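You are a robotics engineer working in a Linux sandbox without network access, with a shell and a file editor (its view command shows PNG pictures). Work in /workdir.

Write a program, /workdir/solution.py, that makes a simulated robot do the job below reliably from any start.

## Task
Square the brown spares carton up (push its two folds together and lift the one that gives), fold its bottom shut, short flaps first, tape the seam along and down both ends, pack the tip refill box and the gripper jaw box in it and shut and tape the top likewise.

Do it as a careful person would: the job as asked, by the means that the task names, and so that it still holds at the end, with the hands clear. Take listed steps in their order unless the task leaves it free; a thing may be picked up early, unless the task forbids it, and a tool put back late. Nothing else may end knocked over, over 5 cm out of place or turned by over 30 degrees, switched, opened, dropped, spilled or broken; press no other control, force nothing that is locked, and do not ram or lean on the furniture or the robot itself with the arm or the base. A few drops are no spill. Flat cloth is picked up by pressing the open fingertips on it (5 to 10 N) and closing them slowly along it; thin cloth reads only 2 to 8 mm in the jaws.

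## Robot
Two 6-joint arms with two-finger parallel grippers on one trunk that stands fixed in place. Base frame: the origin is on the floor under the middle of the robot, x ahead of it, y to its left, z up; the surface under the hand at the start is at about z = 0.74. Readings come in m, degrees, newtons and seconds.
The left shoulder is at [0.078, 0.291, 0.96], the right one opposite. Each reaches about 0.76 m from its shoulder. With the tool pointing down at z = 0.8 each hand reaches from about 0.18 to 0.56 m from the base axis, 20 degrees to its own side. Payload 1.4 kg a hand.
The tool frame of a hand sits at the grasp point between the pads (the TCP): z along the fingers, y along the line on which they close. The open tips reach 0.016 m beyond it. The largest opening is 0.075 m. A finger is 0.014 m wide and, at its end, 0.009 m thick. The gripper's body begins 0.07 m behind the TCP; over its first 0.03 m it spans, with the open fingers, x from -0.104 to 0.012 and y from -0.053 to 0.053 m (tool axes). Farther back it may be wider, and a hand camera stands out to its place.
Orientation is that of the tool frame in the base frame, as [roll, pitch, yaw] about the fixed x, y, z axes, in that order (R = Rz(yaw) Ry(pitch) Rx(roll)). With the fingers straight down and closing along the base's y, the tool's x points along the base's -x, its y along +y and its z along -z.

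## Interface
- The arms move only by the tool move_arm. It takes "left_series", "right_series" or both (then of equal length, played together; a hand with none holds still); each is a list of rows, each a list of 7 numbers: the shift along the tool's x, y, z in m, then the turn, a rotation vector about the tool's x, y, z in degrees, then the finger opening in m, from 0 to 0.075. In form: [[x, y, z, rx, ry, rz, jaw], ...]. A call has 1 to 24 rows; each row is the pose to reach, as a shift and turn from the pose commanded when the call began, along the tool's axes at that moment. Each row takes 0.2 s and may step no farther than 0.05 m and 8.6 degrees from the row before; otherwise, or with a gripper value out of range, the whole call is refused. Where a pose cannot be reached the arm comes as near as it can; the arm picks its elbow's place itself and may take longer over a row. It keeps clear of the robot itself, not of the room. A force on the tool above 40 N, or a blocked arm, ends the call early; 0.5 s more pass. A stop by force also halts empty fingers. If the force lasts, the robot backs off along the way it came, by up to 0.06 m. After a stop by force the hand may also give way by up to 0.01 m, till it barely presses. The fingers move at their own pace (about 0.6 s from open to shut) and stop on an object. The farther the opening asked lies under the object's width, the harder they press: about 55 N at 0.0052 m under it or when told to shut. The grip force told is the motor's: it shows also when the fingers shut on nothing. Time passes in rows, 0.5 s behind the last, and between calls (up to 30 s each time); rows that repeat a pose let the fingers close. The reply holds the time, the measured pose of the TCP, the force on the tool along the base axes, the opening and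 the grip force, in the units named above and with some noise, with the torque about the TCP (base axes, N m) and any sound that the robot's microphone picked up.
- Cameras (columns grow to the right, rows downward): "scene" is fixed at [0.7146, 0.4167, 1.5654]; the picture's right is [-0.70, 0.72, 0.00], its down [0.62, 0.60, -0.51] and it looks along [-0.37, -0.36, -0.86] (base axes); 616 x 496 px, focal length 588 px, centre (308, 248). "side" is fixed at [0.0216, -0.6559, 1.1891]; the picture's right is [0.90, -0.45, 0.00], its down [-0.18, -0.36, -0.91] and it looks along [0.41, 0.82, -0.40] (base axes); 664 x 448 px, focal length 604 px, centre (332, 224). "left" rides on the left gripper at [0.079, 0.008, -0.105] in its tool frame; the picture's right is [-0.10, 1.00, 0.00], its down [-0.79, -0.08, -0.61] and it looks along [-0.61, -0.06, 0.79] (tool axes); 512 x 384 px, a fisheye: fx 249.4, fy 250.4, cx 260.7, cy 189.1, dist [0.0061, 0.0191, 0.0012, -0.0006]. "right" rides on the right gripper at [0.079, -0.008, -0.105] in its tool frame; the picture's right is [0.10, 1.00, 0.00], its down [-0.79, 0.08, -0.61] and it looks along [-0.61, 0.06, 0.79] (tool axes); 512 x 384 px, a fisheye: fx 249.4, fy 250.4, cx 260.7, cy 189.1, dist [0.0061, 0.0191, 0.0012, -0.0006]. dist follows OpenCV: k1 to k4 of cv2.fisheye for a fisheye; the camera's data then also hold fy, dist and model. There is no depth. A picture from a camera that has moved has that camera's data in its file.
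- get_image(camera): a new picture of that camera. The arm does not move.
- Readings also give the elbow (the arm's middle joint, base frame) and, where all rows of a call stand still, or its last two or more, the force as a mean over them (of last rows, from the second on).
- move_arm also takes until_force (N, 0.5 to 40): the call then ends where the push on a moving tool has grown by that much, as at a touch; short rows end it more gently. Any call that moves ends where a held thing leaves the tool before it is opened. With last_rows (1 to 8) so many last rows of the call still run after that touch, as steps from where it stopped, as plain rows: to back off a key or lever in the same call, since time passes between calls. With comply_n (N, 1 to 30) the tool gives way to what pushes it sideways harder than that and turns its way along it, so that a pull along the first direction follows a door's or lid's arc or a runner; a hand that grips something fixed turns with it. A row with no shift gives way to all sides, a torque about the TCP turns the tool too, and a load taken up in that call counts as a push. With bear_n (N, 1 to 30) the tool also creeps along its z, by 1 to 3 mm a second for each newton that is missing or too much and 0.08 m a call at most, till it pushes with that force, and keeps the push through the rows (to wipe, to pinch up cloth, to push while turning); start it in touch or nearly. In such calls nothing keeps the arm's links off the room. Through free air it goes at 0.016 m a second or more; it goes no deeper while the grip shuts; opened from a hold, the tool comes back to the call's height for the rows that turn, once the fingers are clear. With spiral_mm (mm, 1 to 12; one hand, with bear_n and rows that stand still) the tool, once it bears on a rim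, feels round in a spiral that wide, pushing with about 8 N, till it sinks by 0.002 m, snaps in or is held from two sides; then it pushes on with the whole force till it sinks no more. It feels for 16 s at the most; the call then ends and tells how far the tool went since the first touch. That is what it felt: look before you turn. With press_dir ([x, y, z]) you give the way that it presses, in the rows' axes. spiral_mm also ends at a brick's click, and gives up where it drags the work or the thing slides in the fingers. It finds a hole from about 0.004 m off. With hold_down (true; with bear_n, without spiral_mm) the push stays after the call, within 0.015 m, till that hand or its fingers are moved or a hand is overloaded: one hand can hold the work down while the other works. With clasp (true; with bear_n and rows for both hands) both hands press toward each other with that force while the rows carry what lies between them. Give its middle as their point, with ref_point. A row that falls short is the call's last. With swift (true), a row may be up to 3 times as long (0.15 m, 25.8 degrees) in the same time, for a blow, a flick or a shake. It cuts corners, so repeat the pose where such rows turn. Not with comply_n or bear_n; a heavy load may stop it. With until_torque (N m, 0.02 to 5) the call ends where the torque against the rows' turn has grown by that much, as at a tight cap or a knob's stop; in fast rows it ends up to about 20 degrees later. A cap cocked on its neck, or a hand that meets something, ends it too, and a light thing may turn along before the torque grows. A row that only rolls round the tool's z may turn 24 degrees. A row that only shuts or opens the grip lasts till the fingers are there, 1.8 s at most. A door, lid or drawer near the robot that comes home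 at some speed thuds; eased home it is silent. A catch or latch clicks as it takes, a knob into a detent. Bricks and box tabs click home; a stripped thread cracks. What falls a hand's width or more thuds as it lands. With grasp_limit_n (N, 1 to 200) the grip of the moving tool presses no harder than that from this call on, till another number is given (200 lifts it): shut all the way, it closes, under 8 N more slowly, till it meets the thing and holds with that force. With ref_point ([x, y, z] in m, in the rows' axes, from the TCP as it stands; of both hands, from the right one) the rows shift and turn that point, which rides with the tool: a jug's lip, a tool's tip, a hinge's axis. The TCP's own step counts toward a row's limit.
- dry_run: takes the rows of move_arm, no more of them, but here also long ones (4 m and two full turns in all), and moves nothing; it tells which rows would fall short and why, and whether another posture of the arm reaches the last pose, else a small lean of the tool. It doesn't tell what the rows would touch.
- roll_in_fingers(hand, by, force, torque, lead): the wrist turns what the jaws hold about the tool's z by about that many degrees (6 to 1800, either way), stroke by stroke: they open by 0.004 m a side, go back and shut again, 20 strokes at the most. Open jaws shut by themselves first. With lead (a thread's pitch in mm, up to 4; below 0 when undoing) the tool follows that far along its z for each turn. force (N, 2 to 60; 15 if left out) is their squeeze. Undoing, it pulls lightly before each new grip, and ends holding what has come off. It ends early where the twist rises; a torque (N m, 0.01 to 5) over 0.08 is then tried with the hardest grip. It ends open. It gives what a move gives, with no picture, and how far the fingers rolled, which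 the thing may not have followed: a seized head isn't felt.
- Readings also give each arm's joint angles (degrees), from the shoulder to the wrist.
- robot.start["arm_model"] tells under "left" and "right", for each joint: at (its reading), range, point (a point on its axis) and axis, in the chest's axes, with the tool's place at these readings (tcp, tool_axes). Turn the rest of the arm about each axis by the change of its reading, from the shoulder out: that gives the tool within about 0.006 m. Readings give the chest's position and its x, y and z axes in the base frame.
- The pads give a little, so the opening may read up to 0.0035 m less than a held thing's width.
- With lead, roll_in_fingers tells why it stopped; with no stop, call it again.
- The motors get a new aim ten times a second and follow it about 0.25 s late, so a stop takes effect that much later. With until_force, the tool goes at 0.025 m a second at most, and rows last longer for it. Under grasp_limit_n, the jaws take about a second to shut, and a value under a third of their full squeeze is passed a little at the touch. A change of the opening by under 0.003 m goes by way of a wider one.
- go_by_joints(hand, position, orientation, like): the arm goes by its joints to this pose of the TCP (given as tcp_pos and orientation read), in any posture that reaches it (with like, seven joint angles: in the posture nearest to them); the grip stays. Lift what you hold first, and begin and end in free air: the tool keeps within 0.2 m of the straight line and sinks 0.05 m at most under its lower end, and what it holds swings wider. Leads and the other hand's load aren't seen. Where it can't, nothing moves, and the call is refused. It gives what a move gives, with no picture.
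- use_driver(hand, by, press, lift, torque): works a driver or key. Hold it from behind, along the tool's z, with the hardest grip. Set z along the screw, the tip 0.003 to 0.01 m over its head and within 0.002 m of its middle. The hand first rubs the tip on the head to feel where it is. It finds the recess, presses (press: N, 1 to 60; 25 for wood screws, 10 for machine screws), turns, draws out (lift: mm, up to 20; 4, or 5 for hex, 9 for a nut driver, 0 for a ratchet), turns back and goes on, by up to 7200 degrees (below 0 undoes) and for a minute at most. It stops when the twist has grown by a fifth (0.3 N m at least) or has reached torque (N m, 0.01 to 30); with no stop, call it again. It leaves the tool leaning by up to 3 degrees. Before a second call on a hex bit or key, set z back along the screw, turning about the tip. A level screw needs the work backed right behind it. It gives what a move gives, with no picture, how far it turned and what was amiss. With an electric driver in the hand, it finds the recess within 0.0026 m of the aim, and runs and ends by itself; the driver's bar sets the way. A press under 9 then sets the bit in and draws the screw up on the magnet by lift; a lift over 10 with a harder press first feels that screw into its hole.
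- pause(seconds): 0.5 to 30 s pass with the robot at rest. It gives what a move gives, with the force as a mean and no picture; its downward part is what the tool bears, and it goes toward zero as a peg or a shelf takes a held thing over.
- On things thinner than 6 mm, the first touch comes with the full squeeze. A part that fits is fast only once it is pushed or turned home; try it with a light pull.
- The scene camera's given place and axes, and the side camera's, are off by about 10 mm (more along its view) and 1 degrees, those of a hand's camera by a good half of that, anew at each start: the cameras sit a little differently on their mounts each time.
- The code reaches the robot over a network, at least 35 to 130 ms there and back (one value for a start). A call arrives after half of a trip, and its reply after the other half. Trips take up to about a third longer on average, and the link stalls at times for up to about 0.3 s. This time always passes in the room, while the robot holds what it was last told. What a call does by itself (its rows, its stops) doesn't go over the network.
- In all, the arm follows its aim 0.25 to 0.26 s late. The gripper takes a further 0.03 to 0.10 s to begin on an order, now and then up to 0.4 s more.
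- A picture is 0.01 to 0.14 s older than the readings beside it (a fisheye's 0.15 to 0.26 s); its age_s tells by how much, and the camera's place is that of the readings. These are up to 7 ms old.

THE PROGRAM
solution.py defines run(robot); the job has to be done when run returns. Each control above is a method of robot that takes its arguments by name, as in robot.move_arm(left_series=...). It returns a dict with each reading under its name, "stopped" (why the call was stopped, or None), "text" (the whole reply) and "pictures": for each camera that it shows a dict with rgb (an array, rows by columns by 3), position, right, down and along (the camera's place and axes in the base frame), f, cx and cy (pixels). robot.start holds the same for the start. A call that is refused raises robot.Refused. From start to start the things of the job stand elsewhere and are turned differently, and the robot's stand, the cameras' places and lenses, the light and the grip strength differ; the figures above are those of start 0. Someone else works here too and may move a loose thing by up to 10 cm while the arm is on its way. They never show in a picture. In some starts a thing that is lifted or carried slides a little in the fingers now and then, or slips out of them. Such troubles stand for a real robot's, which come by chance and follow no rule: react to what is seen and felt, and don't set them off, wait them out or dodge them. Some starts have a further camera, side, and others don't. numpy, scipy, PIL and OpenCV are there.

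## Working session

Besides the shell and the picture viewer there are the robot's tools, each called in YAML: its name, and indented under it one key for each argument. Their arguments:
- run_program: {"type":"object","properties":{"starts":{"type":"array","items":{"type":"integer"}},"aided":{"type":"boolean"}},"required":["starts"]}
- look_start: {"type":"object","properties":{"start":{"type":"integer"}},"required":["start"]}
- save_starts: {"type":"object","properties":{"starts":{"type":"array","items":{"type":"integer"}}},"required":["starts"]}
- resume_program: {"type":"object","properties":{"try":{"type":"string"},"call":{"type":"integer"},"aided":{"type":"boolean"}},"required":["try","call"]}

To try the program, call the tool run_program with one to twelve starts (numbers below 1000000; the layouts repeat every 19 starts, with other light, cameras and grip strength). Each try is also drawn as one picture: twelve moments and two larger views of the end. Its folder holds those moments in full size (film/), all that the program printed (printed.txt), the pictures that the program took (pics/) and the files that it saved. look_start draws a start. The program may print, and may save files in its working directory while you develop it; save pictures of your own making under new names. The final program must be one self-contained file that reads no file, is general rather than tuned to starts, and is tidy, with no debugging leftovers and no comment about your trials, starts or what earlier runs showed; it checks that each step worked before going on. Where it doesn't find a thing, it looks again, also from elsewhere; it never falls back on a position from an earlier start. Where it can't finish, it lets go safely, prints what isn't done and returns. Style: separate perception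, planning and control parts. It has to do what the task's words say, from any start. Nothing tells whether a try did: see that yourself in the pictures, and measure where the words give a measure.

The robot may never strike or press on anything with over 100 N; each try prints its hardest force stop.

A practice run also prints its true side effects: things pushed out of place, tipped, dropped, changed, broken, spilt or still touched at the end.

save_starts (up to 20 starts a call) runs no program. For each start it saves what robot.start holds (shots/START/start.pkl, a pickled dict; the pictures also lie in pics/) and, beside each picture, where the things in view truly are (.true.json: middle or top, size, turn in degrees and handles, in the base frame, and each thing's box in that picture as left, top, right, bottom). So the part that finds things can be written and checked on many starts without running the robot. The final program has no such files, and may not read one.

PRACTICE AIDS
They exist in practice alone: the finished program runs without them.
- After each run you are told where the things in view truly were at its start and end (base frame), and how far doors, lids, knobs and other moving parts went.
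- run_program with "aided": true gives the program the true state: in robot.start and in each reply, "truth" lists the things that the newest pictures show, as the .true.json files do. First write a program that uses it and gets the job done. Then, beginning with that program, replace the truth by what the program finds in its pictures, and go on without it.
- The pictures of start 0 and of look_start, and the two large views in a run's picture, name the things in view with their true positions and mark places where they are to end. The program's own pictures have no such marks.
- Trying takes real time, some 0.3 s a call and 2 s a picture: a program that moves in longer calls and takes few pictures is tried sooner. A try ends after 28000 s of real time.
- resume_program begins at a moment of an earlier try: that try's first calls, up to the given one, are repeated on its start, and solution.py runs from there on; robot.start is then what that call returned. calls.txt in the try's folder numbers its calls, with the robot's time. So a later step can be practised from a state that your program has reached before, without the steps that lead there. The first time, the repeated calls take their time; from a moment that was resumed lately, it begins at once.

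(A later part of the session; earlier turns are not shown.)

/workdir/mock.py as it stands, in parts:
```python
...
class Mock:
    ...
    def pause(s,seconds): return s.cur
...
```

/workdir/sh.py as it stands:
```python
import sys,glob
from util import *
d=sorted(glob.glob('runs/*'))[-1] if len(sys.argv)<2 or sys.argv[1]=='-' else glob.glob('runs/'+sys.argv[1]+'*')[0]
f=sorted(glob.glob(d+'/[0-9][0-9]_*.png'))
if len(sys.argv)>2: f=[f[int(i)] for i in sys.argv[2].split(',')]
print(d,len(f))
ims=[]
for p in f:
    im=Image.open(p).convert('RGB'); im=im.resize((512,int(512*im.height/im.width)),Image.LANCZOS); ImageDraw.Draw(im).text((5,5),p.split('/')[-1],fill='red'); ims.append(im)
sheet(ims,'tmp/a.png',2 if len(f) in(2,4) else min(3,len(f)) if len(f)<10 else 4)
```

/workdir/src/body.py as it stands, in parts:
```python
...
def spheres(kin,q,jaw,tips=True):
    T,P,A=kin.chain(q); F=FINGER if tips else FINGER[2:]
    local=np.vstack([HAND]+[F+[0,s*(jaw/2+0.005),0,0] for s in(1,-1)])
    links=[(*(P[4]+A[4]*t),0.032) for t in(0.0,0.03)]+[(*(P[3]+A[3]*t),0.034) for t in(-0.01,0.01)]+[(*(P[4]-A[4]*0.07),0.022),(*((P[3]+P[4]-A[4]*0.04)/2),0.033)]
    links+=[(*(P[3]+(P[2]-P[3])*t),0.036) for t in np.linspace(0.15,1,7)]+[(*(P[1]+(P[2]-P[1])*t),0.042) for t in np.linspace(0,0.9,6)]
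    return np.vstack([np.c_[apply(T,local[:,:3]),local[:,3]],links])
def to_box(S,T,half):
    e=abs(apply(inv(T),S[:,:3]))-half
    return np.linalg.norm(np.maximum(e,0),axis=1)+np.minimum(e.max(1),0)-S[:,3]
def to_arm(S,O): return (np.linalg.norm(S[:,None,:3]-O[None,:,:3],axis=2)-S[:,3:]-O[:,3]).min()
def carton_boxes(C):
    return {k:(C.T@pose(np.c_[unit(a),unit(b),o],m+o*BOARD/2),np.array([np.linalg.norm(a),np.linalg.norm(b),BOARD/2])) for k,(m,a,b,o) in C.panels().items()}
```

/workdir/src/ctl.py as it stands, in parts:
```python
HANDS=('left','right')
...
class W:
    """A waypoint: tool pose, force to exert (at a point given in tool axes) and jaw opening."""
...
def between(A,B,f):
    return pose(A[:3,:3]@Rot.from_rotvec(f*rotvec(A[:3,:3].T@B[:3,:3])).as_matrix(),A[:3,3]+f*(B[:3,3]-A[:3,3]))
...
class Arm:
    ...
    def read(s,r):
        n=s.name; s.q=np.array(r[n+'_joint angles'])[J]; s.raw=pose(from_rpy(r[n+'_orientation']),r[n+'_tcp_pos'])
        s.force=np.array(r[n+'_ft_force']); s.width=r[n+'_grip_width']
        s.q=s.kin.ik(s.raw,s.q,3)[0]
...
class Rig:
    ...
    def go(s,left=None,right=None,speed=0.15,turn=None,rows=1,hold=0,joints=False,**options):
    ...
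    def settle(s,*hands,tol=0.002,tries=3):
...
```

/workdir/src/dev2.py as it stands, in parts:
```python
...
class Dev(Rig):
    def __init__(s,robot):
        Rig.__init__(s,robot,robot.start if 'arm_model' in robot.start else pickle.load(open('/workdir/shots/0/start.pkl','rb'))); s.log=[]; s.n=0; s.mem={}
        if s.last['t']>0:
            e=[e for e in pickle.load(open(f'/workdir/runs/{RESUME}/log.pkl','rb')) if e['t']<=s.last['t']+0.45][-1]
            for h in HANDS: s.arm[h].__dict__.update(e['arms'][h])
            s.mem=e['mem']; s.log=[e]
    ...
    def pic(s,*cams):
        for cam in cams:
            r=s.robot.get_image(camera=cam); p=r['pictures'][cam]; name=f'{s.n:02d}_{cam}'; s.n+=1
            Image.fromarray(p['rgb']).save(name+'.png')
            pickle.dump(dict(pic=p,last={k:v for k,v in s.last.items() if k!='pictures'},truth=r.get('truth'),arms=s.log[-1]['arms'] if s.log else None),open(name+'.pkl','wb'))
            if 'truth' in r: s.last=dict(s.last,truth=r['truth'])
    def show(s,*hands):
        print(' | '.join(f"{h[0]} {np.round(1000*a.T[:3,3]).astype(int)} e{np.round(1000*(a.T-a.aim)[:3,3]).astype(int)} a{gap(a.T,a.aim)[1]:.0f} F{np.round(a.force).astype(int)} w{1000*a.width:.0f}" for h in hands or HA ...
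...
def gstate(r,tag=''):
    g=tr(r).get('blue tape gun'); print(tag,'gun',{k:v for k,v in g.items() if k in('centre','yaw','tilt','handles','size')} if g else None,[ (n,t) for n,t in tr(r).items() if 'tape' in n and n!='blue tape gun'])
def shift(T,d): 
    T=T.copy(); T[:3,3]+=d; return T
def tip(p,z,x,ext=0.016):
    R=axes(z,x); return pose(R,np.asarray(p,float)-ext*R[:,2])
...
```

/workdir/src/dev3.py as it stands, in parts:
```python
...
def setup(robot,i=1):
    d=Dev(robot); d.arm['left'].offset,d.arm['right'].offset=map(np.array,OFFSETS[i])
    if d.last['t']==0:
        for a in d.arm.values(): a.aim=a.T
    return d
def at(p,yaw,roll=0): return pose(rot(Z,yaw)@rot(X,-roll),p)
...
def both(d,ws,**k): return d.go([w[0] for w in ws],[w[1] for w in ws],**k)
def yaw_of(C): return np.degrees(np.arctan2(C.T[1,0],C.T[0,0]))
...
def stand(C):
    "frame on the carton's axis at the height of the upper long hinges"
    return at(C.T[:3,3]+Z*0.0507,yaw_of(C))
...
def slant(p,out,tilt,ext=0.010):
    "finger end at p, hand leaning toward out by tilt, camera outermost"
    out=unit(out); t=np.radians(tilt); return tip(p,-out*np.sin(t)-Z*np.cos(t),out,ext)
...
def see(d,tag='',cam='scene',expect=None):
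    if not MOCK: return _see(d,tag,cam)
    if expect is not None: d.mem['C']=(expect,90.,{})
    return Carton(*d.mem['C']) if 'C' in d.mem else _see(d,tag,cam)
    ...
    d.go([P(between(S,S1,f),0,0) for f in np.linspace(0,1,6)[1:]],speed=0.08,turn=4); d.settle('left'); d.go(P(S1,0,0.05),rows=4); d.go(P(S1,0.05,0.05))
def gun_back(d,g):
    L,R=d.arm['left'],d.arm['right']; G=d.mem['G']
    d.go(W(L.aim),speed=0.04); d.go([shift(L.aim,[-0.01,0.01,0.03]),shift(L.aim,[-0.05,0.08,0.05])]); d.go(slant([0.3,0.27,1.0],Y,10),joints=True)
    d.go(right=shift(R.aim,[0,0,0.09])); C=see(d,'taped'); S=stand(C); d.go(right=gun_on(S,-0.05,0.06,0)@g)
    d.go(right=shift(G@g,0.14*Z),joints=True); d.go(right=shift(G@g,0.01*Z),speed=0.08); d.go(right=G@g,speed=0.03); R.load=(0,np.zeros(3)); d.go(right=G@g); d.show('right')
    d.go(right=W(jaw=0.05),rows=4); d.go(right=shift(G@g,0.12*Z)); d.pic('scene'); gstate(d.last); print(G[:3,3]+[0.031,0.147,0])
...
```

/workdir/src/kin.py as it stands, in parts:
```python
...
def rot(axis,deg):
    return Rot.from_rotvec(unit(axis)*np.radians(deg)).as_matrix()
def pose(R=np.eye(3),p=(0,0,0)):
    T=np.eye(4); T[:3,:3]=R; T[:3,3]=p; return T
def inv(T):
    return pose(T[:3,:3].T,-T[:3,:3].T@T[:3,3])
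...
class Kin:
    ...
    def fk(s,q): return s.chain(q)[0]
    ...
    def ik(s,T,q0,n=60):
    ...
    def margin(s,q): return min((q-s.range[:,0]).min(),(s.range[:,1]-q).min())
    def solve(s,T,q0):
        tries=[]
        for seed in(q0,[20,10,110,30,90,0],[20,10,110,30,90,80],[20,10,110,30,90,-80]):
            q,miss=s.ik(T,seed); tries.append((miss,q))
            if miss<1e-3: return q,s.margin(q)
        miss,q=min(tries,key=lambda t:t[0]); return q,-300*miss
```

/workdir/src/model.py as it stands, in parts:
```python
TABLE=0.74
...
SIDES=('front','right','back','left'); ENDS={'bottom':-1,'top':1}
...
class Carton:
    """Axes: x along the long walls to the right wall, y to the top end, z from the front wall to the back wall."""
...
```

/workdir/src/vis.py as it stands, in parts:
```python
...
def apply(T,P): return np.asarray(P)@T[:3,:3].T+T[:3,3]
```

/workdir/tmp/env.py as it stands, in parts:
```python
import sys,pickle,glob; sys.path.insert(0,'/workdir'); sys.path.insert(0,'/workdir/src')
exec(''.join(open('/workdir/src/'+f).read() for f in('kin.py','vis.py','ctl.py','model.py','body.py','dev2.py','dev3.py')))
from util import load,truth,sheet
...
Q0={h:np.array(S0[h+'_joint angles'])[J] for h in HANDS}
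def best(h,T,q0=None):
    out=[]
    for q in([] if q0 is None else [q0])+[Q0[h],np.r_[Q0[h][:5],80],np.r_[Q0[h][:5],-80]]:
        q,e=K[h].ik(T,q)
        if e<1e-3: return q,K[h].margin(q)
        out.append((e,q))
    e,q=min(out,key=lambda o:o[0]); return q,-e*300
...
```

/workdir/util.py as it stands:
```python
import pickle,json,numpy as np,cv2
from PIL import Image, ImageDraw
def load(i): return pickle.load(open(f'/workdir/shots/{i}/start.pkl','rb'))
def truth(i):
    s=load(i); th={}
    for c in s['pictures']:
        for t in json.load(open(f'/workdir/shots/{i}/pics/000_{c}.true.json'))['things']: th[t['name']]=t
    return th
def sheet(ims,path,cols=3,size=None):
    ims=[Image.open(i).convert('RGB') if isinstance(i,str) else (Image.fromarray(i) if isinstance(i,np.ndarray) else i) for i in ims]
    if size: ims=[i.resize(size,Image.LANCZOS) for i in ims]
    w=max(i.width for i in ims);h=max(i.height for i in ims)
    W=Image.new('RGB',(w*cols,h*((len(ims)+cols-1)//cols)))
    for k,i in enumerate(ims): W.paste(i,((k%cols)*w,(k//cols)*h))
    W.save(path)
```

View /workdir/tmp/a.png

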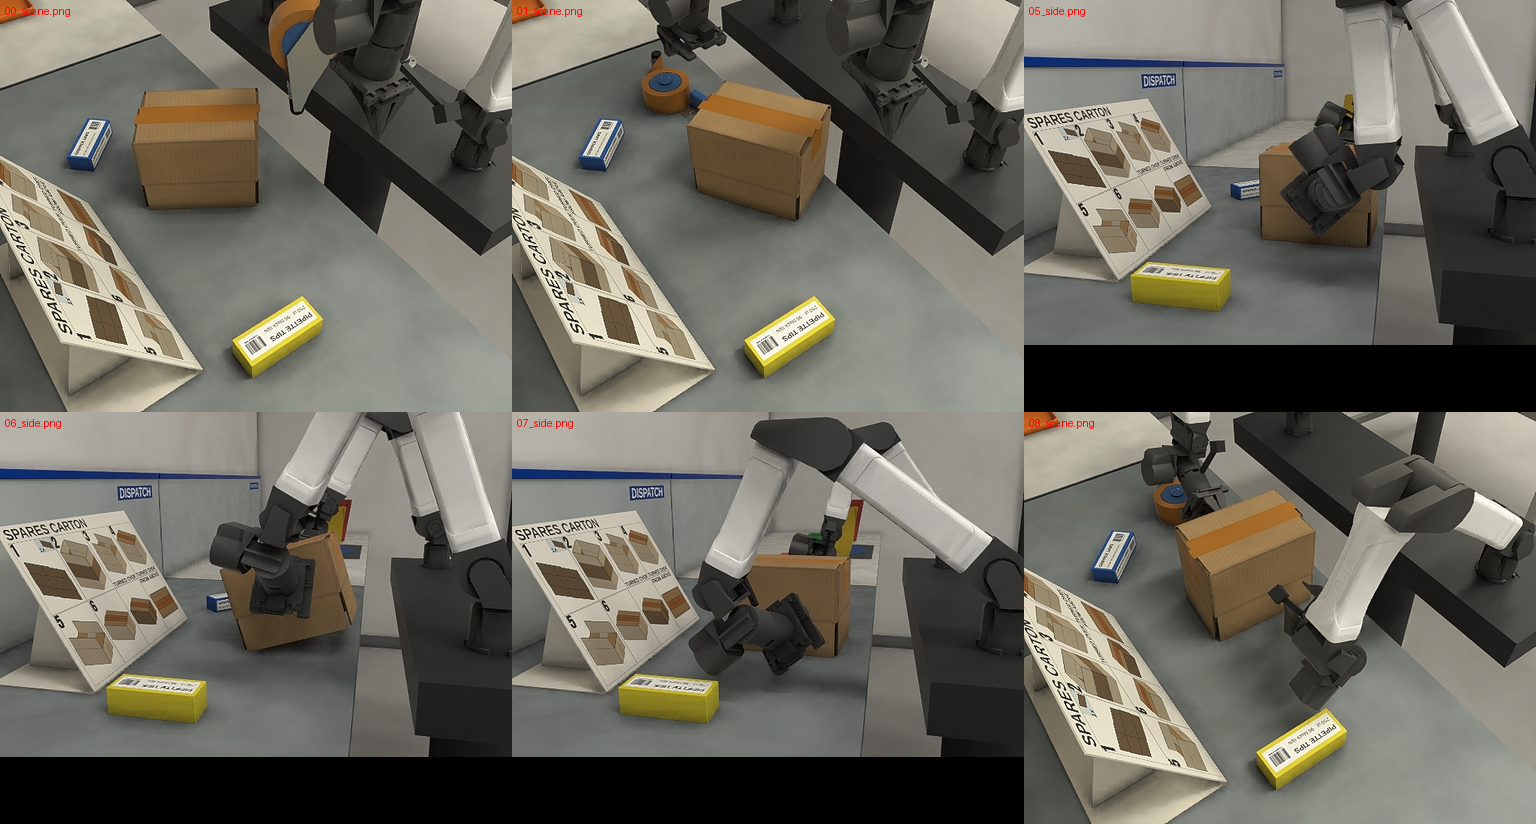

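```bash
cd /workdir
cat > tmp/scan14.py <<'E'
exec(open('/workdir/tmp/env.py').read())
def cart(p,yaw): 
    C=Carton(pose(rot(Z,yaw)@rot(X,-90),p),90.,{('bottom',n):90. for n in SIDES}); return C
for p,yaw in(([0.43,-0.025,0.861],-30),([0.40,-0.02,0.861],-50),([0.36,0,0.87],-90)):
  C=cart(p,yaw); S=stand(C); B=list(carton_boxes(C).values())
  for h,k in(('left',-1),('right',1)):
    res=[]
    for az in(-75,-60,-40,-20,0,20,40):
      for tilt in(20,35,50):
        for roll in(-135,-90,-45,0,45,90,135,180):
            out=rot(Z,az)@(k*S[:3,0]); T=slant(apply(S,[k*0.116,0,-0.018]),out,tilt)@pose(rot(Z,roll)); q,e=K[h].ik(T,Q0[h],25)
            if e>1e-3: continue
            Sp=spheres(K[h],q,0,False); c=min(to_box(Sp,*b).min() for b in B); m=min(K[h].margin(q),q[2]-35)
            if c>0.002: res.append((round(min(m,2500*c)),round(m),round(1000*c),az,tilt,roll))
    res.sort(reverse=True); print(yaw,h,res[:7])
E
python3 tmp/scan14.py
```

```text
-30 left [(23, 28, 9, 20, 50, 135), (22, 25, 9, -20, 50, 90), (20, 32, 8, 0, 50, 90), (20, 20, 8, 0, 50, -90), (17, 33, 7, -40, 50, 45), (14, 36, 6, 20, 50, -45), (14, 32, 6, -20, 50, 45)]
-30 right [(9, 19, 3, -60, 50, 135), (6, 18, 3, -60, 50, 180), (6, 11, 2, -60, 50, 45), (6, 6, 4, -60, 50, 90), (5, 9, 2, -60, 35, 135)]
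-50 left [(23, 23, 9, -20, 50, -135), (20, 24, 8, 0, 50, -90), (19, 19, 8, 0, 50, 90), (18, 18, 9, 20, 50, -90), (16, 29, 7, 40, 50, -45), (16, 21, 7, -40, 50, 45), (14, 29, 6, -20, 50, 45)]
-50 right [(20, 38, 8, -40, 50, 135), (16, 36, 7, -40, 50, 45), (16, 35, 7, -40, 50, 90), (16, 22, 6, -40, 50, 180), (15, 31, 6, -40, 35, 135), (12, 12, 6, -20, 35, 180), (9, 45, 4, -60, 50, 90)]
-90 left [(25, 38, 10, 0, 50, -135), (25, 36, 10, 20, 50, -135), (23, 25, 9, -20, 50, 180), (22, 44, 9, 20, 50, -90), (22, 23, 9, -20, 50, -135), (22, 22, 12, 0, 50, 180), (20, 39, 8, 0, 50, -90)]
-90 right [(25, 38, 10, 0, 50, 135), (25, 36, 10, -20, 50, 135), (23, 25, 9, 20, 50, 180), (22, 44, 9, -20, 50, 90), (22, 23, 9, 20, 50, 135), (22, 22, 12, 0, 50, 180), (20, 39, 8, 0, 50, 90)]
```

```bash
cd /workdir; cat > tmp/scan15.py <<'E'
exec(open('/workdir/tmp/scan14.py').read().split('for p,yaw')[0])
for p,yaw in(([0.43,-0.025,0.861],-30),([0.37,0,0.87],-75),([0.36,0,0.87],-90)):
  C=cart(p,yaw); S=stand(C); B=list(carton_boxes(C).values())
  for h,k in(('left',1),('right',-1)):
    res=[]
    for az in(0,20,35,50,65):
      for tilt in(25,35,50):
        for roll in(-135,-90,-45,0,45,90,135,180):
            out=rot(Z,az)@(k*S[:3,1]); T=slant(apply(S,[0,k*0.081,-0.018]),out,tilt)@pose(rot(Z,roll)); q,e=K[h].ik(T,Q0[h],25)
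            if e>1e-3: continue
            Sp=spheres(K[h],q,0,False); c=min(to_box(Sp,*b).min() for b in B); m=min(K[h].margin(q),q[2]-35)
            if c>0.002: res.append((round(min(m,2500*c)),round(m),round(1000*c),az,tilt,roll))
    res.sort(reverse=True); print(yaw,h,res[:7])
E
python3 tmp/scan15.py
```

```text
-30 left [(25, 29, 10, 20, 50, -135), (24, 25, 9, 20, 50, 180), (23, 41, 9, 35, 50, -135), (21, 21, 9, 20, 50, -90), (18, 42, 7, 35, 50, -90), (16, 23, 6, 20, 35, -135), (15, 43, 6, 35, 50, -45)]
-30 right [(22, 41, 9, 20, 50, 135), (20, 42, 8, 0, 50, 90), (19, 19, 10, 0, 50, 135), (18, 25, 7, 35, 50, 180), (15, 22, 6, 0, 35, 135), (13, 46, 5, 20, 35, 135), (13, 38, 5, 35, 50, 135)]
-75 left [(11, 12, 4, 50, 50, 180), (7, 30, 3, 65, 50, -90), (6, 36, 2, 65, 50, -135), (6, 14, 2, 50, 35, 180), (2, 2, 2, 35, 25, 135), (1, 1, 4, 50, 35, -135), (0, 0, 6, 50, 50, -135)]
-75 right [(25, 31, 10, 0, 50, -135), (22, 30, 9, 20, 50, -90), (20, 44, 8, 0, 50, -90), (18, 24, 7, 35, 50, -90), (15, 32, 6, 0, 35, -135), (15, 30, 6, 35, 50, -45), (13, 45, 5, 20, 35, -90)]
-90 left [(4, 4, 2, 65, 50, -135)]
-90 right [(25, 39, 10, 0, 50, -135), (25, 28, 10, 20, 50, -135), (22, 44, 9, 20, 50, -90), (20, 40, 8, 0, 50, -90), (18, 34, 7, 35, 50, -90), (16, 30, 6, 20, 35, -135), (15, 48, 6, 0, 35, -135)]
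```

```bash
cd /workdir; cat > src/plan.py <<'E'
ROBOT_BOXES=[(pose(p=[0,0,0.8]),np.array([0.163,0.44,0.058])),(pose(p=[-0.035,0,1.2]),np.array([0.03,0.03,0.4])),(pose(p=[0.6,0,TABLE-0.1]),np.array([0.45,1,0.1]))]
def _gun_spheres():
    P=[(0,0,z,0.013) for z in(-0.018,0,0.018)]+[(0.024,0.014,z,0.006) for z in(-0.022,0,0.022)]+[(0.044+0.036*np.cos(a),0.113+0.036*np.sin(a),z,0.018) for a in np.linspace(0,6.28,9)[:-1] for z in(-0.011,0.011)]+[(0.007,y,z,0.014) for y in(0.03,0.06) for z in(-0.016,0.016)]+[(0,y,0,0.018) for y in np.linspace(0.17,0.28,6)]
    return np.array(P)
GUN=_gun_spheres()
def gun_boxes(G): return [(G@pose(p=c),np.array(h)) for c,h in(((0.044,0.113,0),(0.05,0.05,0.029)),((0.008,0.03,0),(0.022,0.045,0.029)),((0,0.23,-0.003),(0.02,0.066,0.012)))]
class Space:
    def __init__(s,boxes):
        boxes=list(boxes)+ROBOT_BOXES; s.R=np.array([T[:3,:3] for T,_ in boxes]); s.p=np.array([T[:3,3] for T,_ in boxes]); s.half=np.array([h for _,h in boxes])
    def gaps(s,S):
        e=abs((S[None,:,:3]-s.p[:,None])@s.R)-s.half[:,None]
        return np.linalg.norm(np.maximum(e,0),axis=2)+np.minimum(e.max(2),0)-S[:,3]
def arm_spheres(a,q):
    S=spheres(a.kin,q,a.jaw)[:-6]
    if getattr(a,'held',None) is not None: S=np.vstack([S,np.c_[apply(a.kin.fk(q),a.held[:,:3]),a.held[:,3]]])
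    return S
def route(a,other,goal,space,want=0.025):
    O=spheres(other.kin,other.q_aim+other.offset,other.jaw)
    if getattr(other,'held',None) is not None: O=np.vstack([O,arm_spheres(other,other.q_aim+other.offset)[-len(other.held):]])
    def room(q): S=arm_spheres(a,q); return np.r_[space.gaps(S).min(1),to_arm(S,O)]
    q0=a.q_aim+a.offset; q1=a.kin.solve(goal,q0)[0]; r0,r1=room(q0),room(q1); T0=a.kin.fk(q0)
    def slack(way,floor):
        worst=0.
        for p,q in zip(way,way[1:]):
            for f in np.linspace(0,1,int(abs(q-p).max()/4)+2)[1:]:
                k=p+(q-p)*f; need=np.minimum(want,np.minimum(r0+0.001*abs(k-q0).max(),r1+0.001*abs(k-q1).max())-0.004)
                worst=min(worst,(room(k)-need).min())
                if worst<=floor: return worst
        return worst
    rng=np.random.default_rng(0); best=(slack([q0,q1],-1),[]); side=np.sign(a.kin.point[0,1])
    for i in range(120):
        if best[0]>=0: break
        spread=min(1,0.25+i/40); vias=[]
        for f in([0.5],[0.15,0.85])[i%2]:
            T=a.kin.fk(q0+(q1-q0)*np.clip(f+0.2*rng.normal(),0,1)); T[:3,3]+=spread*(np.array([0,0.04*side,0.1])+0.06*rng.normal(size=3))
            vias.append(np.clip(a.kin.ik(T,q0+(q1-q0)*f,12)[0],a.kin.range[:,0]+8,a.kin.range[:,1]-8))
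        got=slack([q0,*vias,q1],best[0])
        if got>best[0]: best=(got,vias)
    return best[0],[a.kin.fk(q) for q in best[1]]+[goal]
def travel(d,boxes,left=None,right=None):
    space=Space(boxes); todo={h:(w if isinstance(w,W) else W(w)) for h,w in(('left',left),('right',right)) if w is not None}
    while todo:
        plans={}
        for h,w in todo.items():
            if w.jaw is not None: d.arm[h].jaw=w.jaw
            plans[h]=route(d.arm[h],d.arm[HANDS[h=='left']],w.T,space)
            if plans[h][0]>=0: break
        h=max(plans,key=lambda h:plans[h][0]); del todo[h]
        if plans[h][0]<0 or len(plans[h][1])>1: print('route',h,round(plans[h][0],3),len(plans[h][1]))
        d.go(**{h:plans[h][1]},joints=True)
E
cat mk.sh; sed -i 's/body.py/body.py src\/plan.py/' mk.sh; sed -i "s/'body.py',/'body.py','plan.py',/" tmp/env.py; cat mk.sh
python3 - <<'E'
s=open('/workdir/src/dev3.py').read()
s=s[:s.index('def gun_back')]+'''def obst(d,gun=True):
    B=list(carton_boxes(Carton(*d.mem['C'])).values())+[(pose(rot(Y,35),[0.72,0.11,0.87]),np.array([0.004,0.21,0.16]))]
    if gun: B+=gun_boxes(d.mem['G'])
    return B+[(pose(rot(Z,y),p),np.array([0.068,0.026,0.021])) for p,y in(([0.516,0.347,0.761],1),([0.578,-0.242,0.758],-132))]
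def gun_back(d,g):
    L,R=d.arm['left'],d.arm['right']; G=d.mem['G']; R.held=np.c_[apply(inv(g),GUN[:,:3]),GUN[:,3]]
    d.go(W(L.aim),speed=0.04); d.go(shift(L.aim,[-0.01,0.01,0.02])); travel(d,obst(d,False),slant([0.3,0.3,1.0],Y,10))
    travel(d,obst(d,False),right=shift(G@g,0.08*Z)); d.go(right=shift(G@g,0.015*Z),speed=0.08); d.settle('right'); d.go(right=G@g,speed=0.03); R.load=(0,np.zeros(3)); R.held=None; d.go(right=G@g); d.show('right')
    d.go(right=W(jaw=0.05),rows=4); d.go(right=shift(G@g,0.12*Z)); d.pic('scene'); gstate(d.last)
def carry(d,C,S1,walls,N=5):
    S=stand(C); ax,half=(0,0.109) if walls=='short' else (1,0.074)
    def P(S,g,N,dz=0):
        out=[]
        for side in(1,-1):
            n=S[:3,ax]*np.sign(S[1,ax])*side
            out.append(W(slant(S[:3,3]+n*(half+0.007+g)+Z*(dz-0.018),n+side*Y*1.2,50)@pose(rot(Z,-135*side)),-N*n,0))
        return out
    travel(d,obst(d),*P(S,0.035,0,0.03)); d.go(*P(S,0.02,0)); d.settle(*HANDS); d.go(*P(S,0,0),speed=0.04); d.go(*P(S,0,N),speed=0.04)
    both(d,[P(between(S,S1,f),0,N,0.012) for f in np.linspace(0,1,4)]+[P(S1,0,N,-0.002)],speed=0.07,turn=3); d.go(*P(S1,0,0),speed=0.04); both(d,[P(S1,0.03,0),P(S1,0.04,0,0.03)],speed=0.1)
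    return see(d,'carried',expect=shift(S1,-0.0507*Z)@pose(rot(X,-90)))
def hug(A,half,g,N,rho,beta,side,jaw):
    r=rot(X,rho)@-Z; b=np.radians(beta); n=side*X
    return W(A@tip(-n*(half+g),n*np.cos(b)+r*np.sin(b),n*np.sin(b)-r*np.cos(b)),N*A[:3,:3]@n,jaw)
def roll(d,C,goal,inset=0.015,N=5):
    V=np.array([apply(T,np.array([x,y,0])*h) for T,h in carton_boxes(C).values() for x in(-1,1) for y in(-1,1)]); A=at(C.T[:3,3],yaw_of(C))
    walls=np.array([apply(T,np.array([x,y,0])*h) for k,(T,h) in carton_boxes(C).items() if k[0]=='wall' for x in(-1,1) for y in(-1,1)])
    com=np.mean([T[:3,3] for T,h in carton_boxes(C).values()],0); near=apply(inv(A),walls)[:,1].min()+inset
    A=A@pose(p=[0,near,com[2]-A[2,3]]); V=apply(inv(A),V); low=lambda a:TABLE+0.002-(V@rot(X,-a).T)[:,2].min()
    B=at(goal,-90)@pose(p=[0,-apply(inv(A),C.T[:3,3])[2],0])
    def P(f,a,up,g,N):
        F=between(A,B,f); F[2,3]=low(a)+up; return [hug(F@pose(rot(X,-a)),0.109,g,N,48,30,s,0) for s in(1,-1)]
    travel(d,obst(d),*P(0,0,0.03,0.05,0)); d.go(*P(0,0,0,0.02,0)); d.settle(*HANDS); d.go(*P(0,0,0,0.003,0),speed=0.04); d.go(*P(0,0,0,0.003,N),speed=0.04); d.show(); see(d,'clasped',None)
    both(d,[P(a/90,a,0.004+a/6000,0.003,N) for a in(0,15,30,45)],speed=0.08,turn=4); see(d,'half','side')
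    both(d,[P(a/90,a,0.02,0.003,N) for a in(60,75,90)],speed=0.08,turn=4); see(d,'up',None); both(d,[P(1,90,-0.002,0.003,N)],speed=0.04); d.show()
    d.go(*P(1,90,0,0.003,0),speed=0.04); d.go(*P(1,90,0,0.04,0),speed=0.08)
    E=B@pose(rot(X,-90))@inv(A)@C.T; E[2,3]+=low(90)-B[2,3]; return see(d,'released','side',expect=E)
'''
s=s.replace("d.mem['C']=(expect,90.,{})","d.mem['C']=(expect,90.,d.mem['C'][2])")
open('/workdir/src/dev3.py','w').write(s)
E
cat > exp26.py <<'E'
RESUME='039_start1'
def run(robot):
    d=setup(robot); L,R=d.arm['left'],d.arm['right']
    gun_back(d,d.mem['g']); C=see(d,'now',None); z=stand(C)[2,3]
    C=carry(d,C,at([0.38,0,z],-62),'long'); C=carry(d,C,at([0.40,0,z],-90),'short')
    C=roll(d,C,[0.40,0,0]); C=roll(d,C,[0.36,0,0]); d.pic('scene')
E
./mk.sh exp26.py; time python3 mock.py 1 039_start1 278.2 | grep -v ' gun \|heard' | cut -c1-100
```

```text
#!/bin/bash
cd /workdir; cat src/kin.py src/vis.py src/ctl.py src/model.py src/body.py src/dev2.py src/dev3.py "$@" > solution.py
#!/bin/bash
cd /workdir; cat src/kin.py src/vis.py src/ctl.py src/model.py src/body.py src/plan.py src/dev2.py src/dev3.py "$@" > solution.py
route right 0.0 3
r [ 354 -284  768] e[-4  0 -9] a2 F[ 0 -2 -3] w0
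out of reach left 0.057 [15. 77. 17. 89. 39. 29.]
out of reach left 0.049 [15. 77. 17. 89. 39. 29.]
out of reach left 0.082 [12. 70. 25. 85. 40. 28.]
route left 0.0 2
route right 0.0 3
l [328 119 853] e[-9 -7 -4] a2 F[-1  1 10] w0 | r [ 328 -119  853] e[-9  6 -4] a2 F[ 0 -2 -3] w0
l [394 118 873] e[ 1 -8 -2] a3 F[-1  1 10] w0 | r [ 395 -118  873] e[ 2  8 -2] a3 F[ 0 -2 -3] w0
route left 0.0 2
route right 0.0 3
l [351 118 816] e[-7 -8 -3] a2 F[-1  1 10] w0 | r [ 352 -118  816] e[-7  7 -3] a2 F[ 0 -2 -3] w0
l [369 118 834] e[ 4 -8  0] a3 F[-1  1 10] w0 | r [ 370 -118  834] e[4 8 0] a3 F[ 0 -2 -3] w0
mock ok 62 381.89999999999986
real	0m8.317s
user	0m7.816s
sys	0m0.230s
```

```bash
cd /workdir; sed -i 's/n+side\*Y\*1.2,50)/n+side*Y*0.8-0.65*X,48)/; s/\*P(S,0.035,0,0.03))/*P(S,0.025,0,0.02))/; s/\[P(S1,0.03,0),P(S1,0.04,0,0.03)\]/[P(S1,0.02,0),P(S1,0.025,0,0.02)]/' src/dev3.py; ./mk.sh exp26.py; time python3 mock.py 1 039_start1 278.2 | grep -v ' gun \|heard\|^l ' | cut -c1-100
```

```text
route right 0.0 3
r [ 354 -284  768] e[-4  0 -9] a2 F[ 0 -2 -3] w0
out of reach right 0.067 [ 43. -10. 161. -21.  90. 119.]
out of reach right 0.067 [ 43. -10. 161. -21.  90. 119.]
out of reach right 0.072 [ 44. -23. 162. -10.  92. 119.]
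route left 0.0 3
route right 0.0 3
route left 0.0 2
route right 0.0 3
mock ok 63 380.4
real	0m8.176s
user	0m8.144s
sys	0m0.172s
```

```bash
cd /workdir; python3 - <<'E'
s=open('/workdir/src/dev3.py').read()
a=s.index("    def P(S,g,N,dz=0):\n        out=[]"); b=s.index("    travel(d,obst(d),*P(S,0.025")
s=s[:a]+'''    def one(S,side,g,N,dz,az,rl):
        n=S[:3,ax]*np.sign(S[1,ax])*side
        return W(slant(S[:3,3]+n*(half+0.007+g)+Z*(dz-0.018),rot(Z,az)@n,48)@pose(rot(Z,rl)),-N*n,0)
    space=Space(carton_boxes(C).values()); pick={}
    for h,side in zip(HANDS,(1,-1)):
        a=d.arm[h]
        def score(c):
            q=a.kin.ik(one(S,side,0,0,0,*c).T,[-20*side,20,100,40,90,0],20)[0]; m=2500*space.gaps(spheres(a.kin,q,0,False)[:-6]).min()
            for F in(S,S1):
                q,e=a.kin.ik(one(F,side,0.02,0,0.02,*c).T,q,20); m=min(m,a.kin.margin(q)-1000*e,q[2]-35)
            return m
        pick[side]=max(((az,rl) for az in(-50,-35,-20,0,20,35,50) for rl in(-135,-90,-45,45,90,135,180)),key=score); print(h,pick[side],round(score(pick[side])))
    P=lambda S,g,N,dz=0:[one(S,side,g,N,dz,*pick[side]) for side in(1,-1)]
'''+s[b:]
open('/workdir/src/dev3.py','w').write(s)
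E
./mk.sh exp26.py; time python3 mock.py 1 039_start1 278.2 | grep -v ' gun \|heard\|^l ' | cut -c1-100
```

```text
route right 0.0 3
r [ 354 -284  768] e[-4  0 -9] a2 F[ 0 -2 -3] w0
left (50, -135) 14
right (0, 90) 14
left (0, -135) 24
right (-20, 135) 24
route left 0.0 3
route right 0.0 3
route left 0.0 2
route right 0.0 3
mock ok 63 382.59999999999997
real	0m14.651s
user	0m14.440s
sys	0m0.118s
```

resume_program:
  try: "runs/039_start1"
  call: 155
  aided: true

```text
start 1: the program ran to its end; ended at 418 s after 81 calls; force stops 1, the hardest at 40 N; side effects: spares gun is still touched; picture: runs/041_start1/film.png
truly, at the start (base frame, m): brown spares carton middle [0.455, 0.088, 0.742], turned -106.0 degrees; tip refill box middle [0.516, 0.347, 0.761], turned 1.0 degrees; brown spares carton inside top [0.412, 0.1, 0.813], turned -106.0 degrees; gripper jaw box middle [0.578, -0.242, 0.758], turned -132.0 degrees; blue tape gun middle [0.38, -0.329, 0.769], turned -82.0 degrees; brown spares carton right wall middle [0.407, -0.081, 0.744], turned to 2.0 degrees (shut 90.0, open 0.0); brown spares carton right bottom flap middle [0.328, -0.058, 0.744], turned to -0.0 degrees (shut 90.0, open 0.0); brown spares carton right top flap middle [0.486, -0.103, 0.744], turned to -0.0 degrees (shut 90.0, open 0.0); brown spares carton back wall middle [0.417, -0.047, 0.751], turned to 178.0 degrees (shut 90.0, open 0.0); brown spares carton back bottom flap middle [0.334, -0.023, 0.751], turned to 0.0 degrees (shut 90.0, open 0.0); brown spares carton left bottom flap middle [0.385, 0.144, 0.748], turned to 0.0 degrees (shut 90.0, open 0.0)
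truly, at the end (base frame, m): brown spares carton middle [0.38, 0.005, 0.885], turned -89.0 degrees; tip refill box middle [0.516, 0.347, 0.761], turned 1.0 degrees; brown spares carton inside top [0.425, 0.006, 0.814], turned -89.0 degrees; gripper jaw box middle [0.578, -0.242, 0.758], turned -132.0 degrees; brown spares carton right wall middle [0.382, -0.105, 0.813], turned to 87.2 degrees (shut 90.0, open 0.0); brown spares carton left wall middle [0.379, 0.109, 0.813], turned to 87.2 degrees (shut 90.0, open 0.0); brown spares carton right top flap middle [0.3, -0.106, 0.814], turned to -0.0 degrees (shut 90.0, open 0.0); brown spares carton left top flap middle [0.296, 0.108, 0.813], turned to 0.0 degrees (shut 90.0, open 0.0); brown spares carton right bottom flap middle [0.424, -0.069, 0.812], turned to 96.1 degrees (shut 90.0, open 0.0); brown spares carton left bottom flap middle [0.422, 0.074, 0.815], turned to 95.9 degrees (shut 90.0, open 0.0); brown spares carton front bottom flap middle [0.431, 0.006, 0.85], turned to 90.3 degrees (shut 90.0, open 0.0); brown spares carton front top flap middle [0.294, 0.004, 0.885], turned to 0.4 degrees (shut 90.0, open 0.0); brown spares carton back bottom flap middle [0.431, 0.0, 0.777], turned to 90.2 degrees (shut 90.0, open 0.0); blue tape gun middle [0.387, -0.29, 0.769], turned -78.0 degrees; brown spares carton back wall middle [0.38, -0.001, 0.742], turned to 92.8 degrees (shut 90.0, open 0.0); brown spares carton back top flap middle [0.294, -0.003, 0.742], turned to 0.7 degrees (shut 90.0, open 0.0)
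truly, parts that move: brown spares carton right wall turns from 90 (shut) to 0 (open) degrees: 2 at the start, 2 to 87.2 on the way, 87.2 at the end; brown spares carton right bottom flap turns from 90 (shut) to 0 (open) degrees: -0 at the start, -0 to 97.3 on the way, 96.1 at the end; brown spares carton right top flap turns from 90 (shut) to 0 (open) degrees: -0 at the start, -0 to -0 on the way, -0 at the end; brown spares carton back wall turns from 90 (shut) to 0 (open) degrees: 178 at the start, 92.8 to 178 on the way, 92.8 at the end; brown spares carton back bottom flap turns from 90 (shut) to 0 (open) degrees: 0 at the start, 0 to 90.5 on the way, 90.2 at the end; brown spares carton left bottom flap turns from 90 (shut) to 0 (open) degrees: 0 at the start, 0 to 97.2 on the way, 95.9 at the end; brown spares carton front bottom flap turns from 90 (shut) to 0 (open) degrees: 90.5 at the start, 90.3 to 90.5 on the way, 90.3 at the end; brown spares carton left wall turns from 90 (shut) to 0 (open) degrees: 87.2 at the start, 87.2 to 87.2 on the way, 87.2 at the end
ize': [0.307, 0.125, 0.058], 'yaw': -76.0, 'tilt': 0, 'handles': [[0.331, -0.192, 0.769]]} []
now [427 -25 861] yaw-32 uz-0.00 v[ 0.  0. -1.] wall87 B:f90,r97,b90,l97 T:f1,r-0,b1,l0
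left (50, -135) 14
right (0, 90) 14
carried [386   1 861] yaw-62 uz-0.00 v[ 0.  0. -1.] wall87 B:f90,r97,b90,l97 T:f1,r-0,b1,l0
left (0, -135) 24
right (-20, 135) 22
route left 0.0 3
route right 0.0 3
carried [401   1 861] yaw-88 uz0.00 v[ 0. -0. -1.] wall87 B:f90,r97,b90,l97 T:f1,r-0,b1,l0
route left 0.0 2
l [332 128 855] e[-2  2 -2] a2 F[0 7 1] w0 | r [ 343 -129  853] e[ 1 -3 -4] a2 F[ 1 -6  1] w0
clasped [407   2 861] yaw-88 uz0.00 v[-0. -0. -1.] wall87 B:f90,r97,b90,l97 T:f1,r-0,b1,l0
half [382   1 859] yaw-87 uz-0.03 v[-0.98 -0.04 -0.18] wall87 B:f90,r97,b90,l97 T:f0,r-0,b1,l0
up [371   3 832] yaw-88 uz-0.02 v[-0.92 -0.03  0.4 ] wall87 B:f90,r97,b90,l97 T:f0,r-0,b1,l0
l [400 130 886] e[ 7  4 11] a3 F[-1  8  4] w0 | r [ 399 -126  885] e[ 6  0 10] a2 F[-1 -8  4] w0
released [334   3 813] yaw-85 uz0.00 v[-1.   -0.08 -0.  ] wall87 B:f90,r97,b90,l96 T:f0,r-0,b1,l0
route left 0.0 3
route right 0.0 3
out of reach left 0.016 [ -3.  52. 167. -87.  30.  96.]
STOP 
["left hand out of reach, approached as far as the arm can: row 2 (row 2: the arm would meet the robot's body; short by 0.016 m and 2.0 degrees)"]
out of reach left 0.046 [  3.  55. 168. -87.  35. 101.]
STOP 
["left hand out of reach, approached as far as the arm can: row 1 (row 1: the arm would meet the robot's body; short by 0.006 m and 1.0 degrees)"]
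out of reach left 0.046 [  3.  55. 168. -87.  35. 101.]
STOP 
["left hand out of reach, approached as far as the arm can: row 1 (row 1: the arm would meet the robot's body; short by 0.008 m and 2.0 degrees)"]
l [275 150 820] e[0 0 0] a0 F[0 0 0] w0 | r [ 314 -140  838] e[0 0 1] a0 F[-2  0  2] w0
clasped [334   6 813] yaw-85 uz0.00 v[-1.   -0.09 -0.  ] wall87 B:f90,r97,b90,l96 T:f0,r-0,b1,l0
out of reach left 0.041 [  1.  20. 142.   8.  28. 100.]
STOP 
["left hand out of reach, approached as far as the arm can: row 1 (row 1: the arm would meet the robot's body; short by 0.006 m and 1.0 degrees)"]
half [334   7 813] yaw-85 uz0.00 v[-1.   -0.09 -0.  ] wall87 B:f90,r97,b90,l96 T:f0,r-0,b1,l0
up [366   3 823] yaw-90 uz0.00 v[-0.98 -0.    0.21] wall87 B:f90,r97,b90,l96 T:f0,r-0,b1,l0
l [371 130 848] e[ 6  4 14] a3 F[-3 10  6] w0 | r [ 375 -127  855] e[10 -1 20] a4 F[ -4 -10   8] w0
released [380   2 813] yaw-89 uz-0.00 v[-1.   -0.02  0.  ] wall87 B:f90,r97,b90,l96 T:f0,r-0,b1,l0
```

```bash
cd /workdir; head -8 runs/041_start1/printed.txt | cut -c1-250; python3 - <<'E'
exec(open('/workdir/tmp/env.py').read())
L=pickle.load(open('runs/041_start1/log.pkl','rb'))
for e in L[1:14]:
    print(round(e['t'],1),np.round(e['right_tcp_pos'],3),np.round(e['cmd']['right'][:3,3],3),np.round(e['right_ft_force']),e['right_grip_width'],np.round(e['right_joint angles']),[ (t['centre'],t['yaw']) for t in e['truth'] if 'gun' in t['name']])
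E
python3 sh.py 041 0,5,7
```

```text
route right -0.009 3
r [ 334 -235  762] e[-24  49 -15] a4 F[ 1  0 13] w22
STOP stopped in row 1 (right hand): the force on the tool passed its limit at 40 N (the readings are from after the stop); the commanded pose is now the measured one
 gun {'centre': [0.371, -0.279, 0.769], 'size': [0.307, 0.125, 0.058], 'yaw': -76.0, 'tilt': 0, 'handles': [[0.331, -0.192, 0.769]]} []
now [427 -25 861] yaw-32 uz-0.00 v[ 0.  0. -1.] wall87 B:f90,r97,b90,l97 T:f1,r-0,b1,l0
left (50, -135) 14
right (0, 90) 14
carried [386   1 861] yaw-62 uz-0.00 v[ 0.  0. -1.] wall87 B:f90,r97,b90,l97 T:f1,r-0,b1,l0
278.8 [0.22  0.104 1.039] [0.241 0.092 1.034] [-1. -3. -5.] 0.0219 [ 83.  -4.   0. 133. -29. 123. -31.] [([0.265, 0.073, 0.998], -36.0)]
280.0 [0.22  0.104 1.039] [0.241 0.092 1.034] [ 1. -2. -5.] 0.0219 [ 83.  -4.   0. 133. -29. 123. -31.] [([0.265, 0.073, 0.998], -36.0)]
283.1 [0.22  0.104 1.04 ] [0.241 0.092 1.034] [ 0. -3. -4.] 0.0219 [ 83.  -4.   0. 133. -29. 123. -31.] [([0.265, 0.073, 0.998], -36.0)]
290.0 [ 0.365 -0.185  0.896] [ 0.357 -0.284  0.857] [-0.  0. -4.] 0.0219 [ 32.  12.   0. 113.  49.  97. -71.] [([0.395, -0.233, 0.895], -77.0)]
291.2 [ 0.329 -0.221  0.823] [ 0.357 -0.284  0.857] [-1.  1. -4.] 0.0219 [ 28.  16.   0. 125.  40.  95. -74.] [([0.359, -0.269, 0.822], -78.0)]
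292.9 [ 0.328 -0.228  0.768] [ 0.357 -0.284  0.792] [-0.  2.  2.] 0.0221 [ 29.  26.   0. 130.  27.  98. -74.] [([0.36, -0.279, 0.771], -77.0)]
294.0 [ 0.338 -0.263  0.769] [ 0.357 -0.284  0.792] [-0. -1. -5.] 0.0217 [ 22.  26.   0. 130.  27.  99. -78.] [([0.367, -0.311, 0.771], -80.0)]
294.9 [ 0.341 -0.277  0.776] [ 0.357 -0.284  0.792] [-0.  0. -6.] 0.0217 [ 19.  24.   0. 130.  28.  99. -80.] [([0.369, -0.324, 0.777], -81.0)]
295.8 [ 0.351 -0.276  0.788] [ 0.357 -0.284  0.792] [-0.  0. -5.] 0.0217 [ 19.  23.   0. 127.  31. 100. -81.] [([0.379, -0.323, 0.789], -80.0)]
297.2 [ 0.338 -0.229  0.764] [ 0.357 -0.284  0.777] [0. 1. 8.] 0.0217 [ 29.  28.   0. 129.  24. 101. -74.] [([0.371, -0.279, 0.77], -76.0)]
298.1 [ 0.338 -0.228  0.762] [ 0.357 -0.284  0.777] [ 1. -0. 13.] 0.0217 [ 29.  28.   0. 129.  24. 100. -74.] [([0.371, -0.279, 0.77], -76.0)]
299.1 [ 0.332 -0.228  0.754] [ 0.331 -0.236  0.754] [-1.  0.  4.] 0.0497 [ 29.  29.   0. 130.  23. 100. -74.] [([0.371, -0.279, 0.769], -76.0)]
300.9 [ 0.36  -0.278  0.896] [ 0.357 -0.284  0.897] [-0. -0.  1.] 0.0499 [ 19.   9.   0. 118.  53. 102. -81.] [([0.371, -0.279, 0.769], -76.0)]
runs/041_start1 3
```

View /workdir/runs/041_start1/film.png

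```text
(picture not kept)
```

```bash
cd /workdir
python3 - <<'E'
s=open('/workdir/src/dev2.py').read()
s=s.replace("""e=[e for e in pickle.load(open(f'/workdir/runs/{RESUME}/log.pkl','rb')) if e['t']<=s.last['t']+0.45][-1]""","""e=min(pickle.load(open(f'/workdir/runs/{RESUME}/log.pkl','rb'))[::-1],key=lambda e:abs(e['t']-s.last['t'])+0.3*sum(abs(np.subtract(e[h+'_joint angles'],s.last[h+'_joint angles'])).max() for h in HANDS)); print('resume',e['t'],s.last['t'])""")
open('/workdir/src/dev2.py','w').write(s)
s=open('/workdir/src/dev3.py').read()
s=s.replace("return [hug(F@pose(rot(X,-a)),0.109,g,N,48,30,s,0) for s in(1,-1)]","F=F@pose(rot(X,20-min(a,60)*2/3)); return [W(F@slant(-s*X*(0.116+g),-s*X,50)@pose(rot(Z,-105*s)),s*N*F[:3,0],0) for s in(1,-1)]")
s=s.replace("def roll(d,C,goal,inset=0.015,N=5)","def roll(d,C,goal,inset=0.015,N=4)")
s=s.replace("see(d,'up',None); both","see(d,'up',None); d.pause(1); see(d,'1s',None); d.pause(2); see(d,'3s',None); both")
s=s.replace("d.go(*P(0,0,0,0.003,0),speed=0.04); d.go(*P(0,0,0,0.003,N),speed=0.04)","d.go(*P(0,0,0,0.0,0),speed=0.04); d.go(*P(0,0,0,0.0,N),speed=0.04)").replace("0.004+a/6000,0.003,N","0.004+a/6000,0,N").replace("0.02,0.003,N) for","0.02,0,N) for").replace("-0.002,0.003,N)],speed=0.04); d.show()","-0.002,0,N)],speed=0.04); d.show()").replace("d.go(*P(1,90,0,0.003,0),speed=0.04); d.go(*P(1,90,0,0.04,0)","d.go(*P(1,90,0,0,0),speed=0.04); d.go(*P(1,90,0,0.03,0)")
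s=s.replace("G=d.mem['G']; R.held","G=d.mem['G']=shift(d.mem['G'],[-0.03,-0.1,0]); R.held")
open('/workdir/src/dev3.py','w').write(s)
E
sed -i 's/C=roll(d,C,\[0.40,0,0\]); C=roll(d,C,\[0.36,0,0\])/C=roll(d,C,[0.39,0,0]); C=roll(d,C,[0.36,0,0],0.002)/; s/at(\[0.40,0,z\],-90)/at([0.39,0,z],-90)/' exp26.py; ./mk.sh exp26.py; python3 mock.py 1 039_start1 278.2 | grep -v ' gun \|heard\|^l ' | cut -c1-100
```

```text
resume 278.1 278.1
route right 0.0 3
r [ 322 -382  768] e[-5  2 -9] a2 F[ 0 -2 -3] w0
left (50, -135) 14
right (0, 90) 14
left (0, -135) 24
right (-20, 135) 24
route left 0.0 3
route right 0.0 3
mock ok 63 373.19999999999993
```

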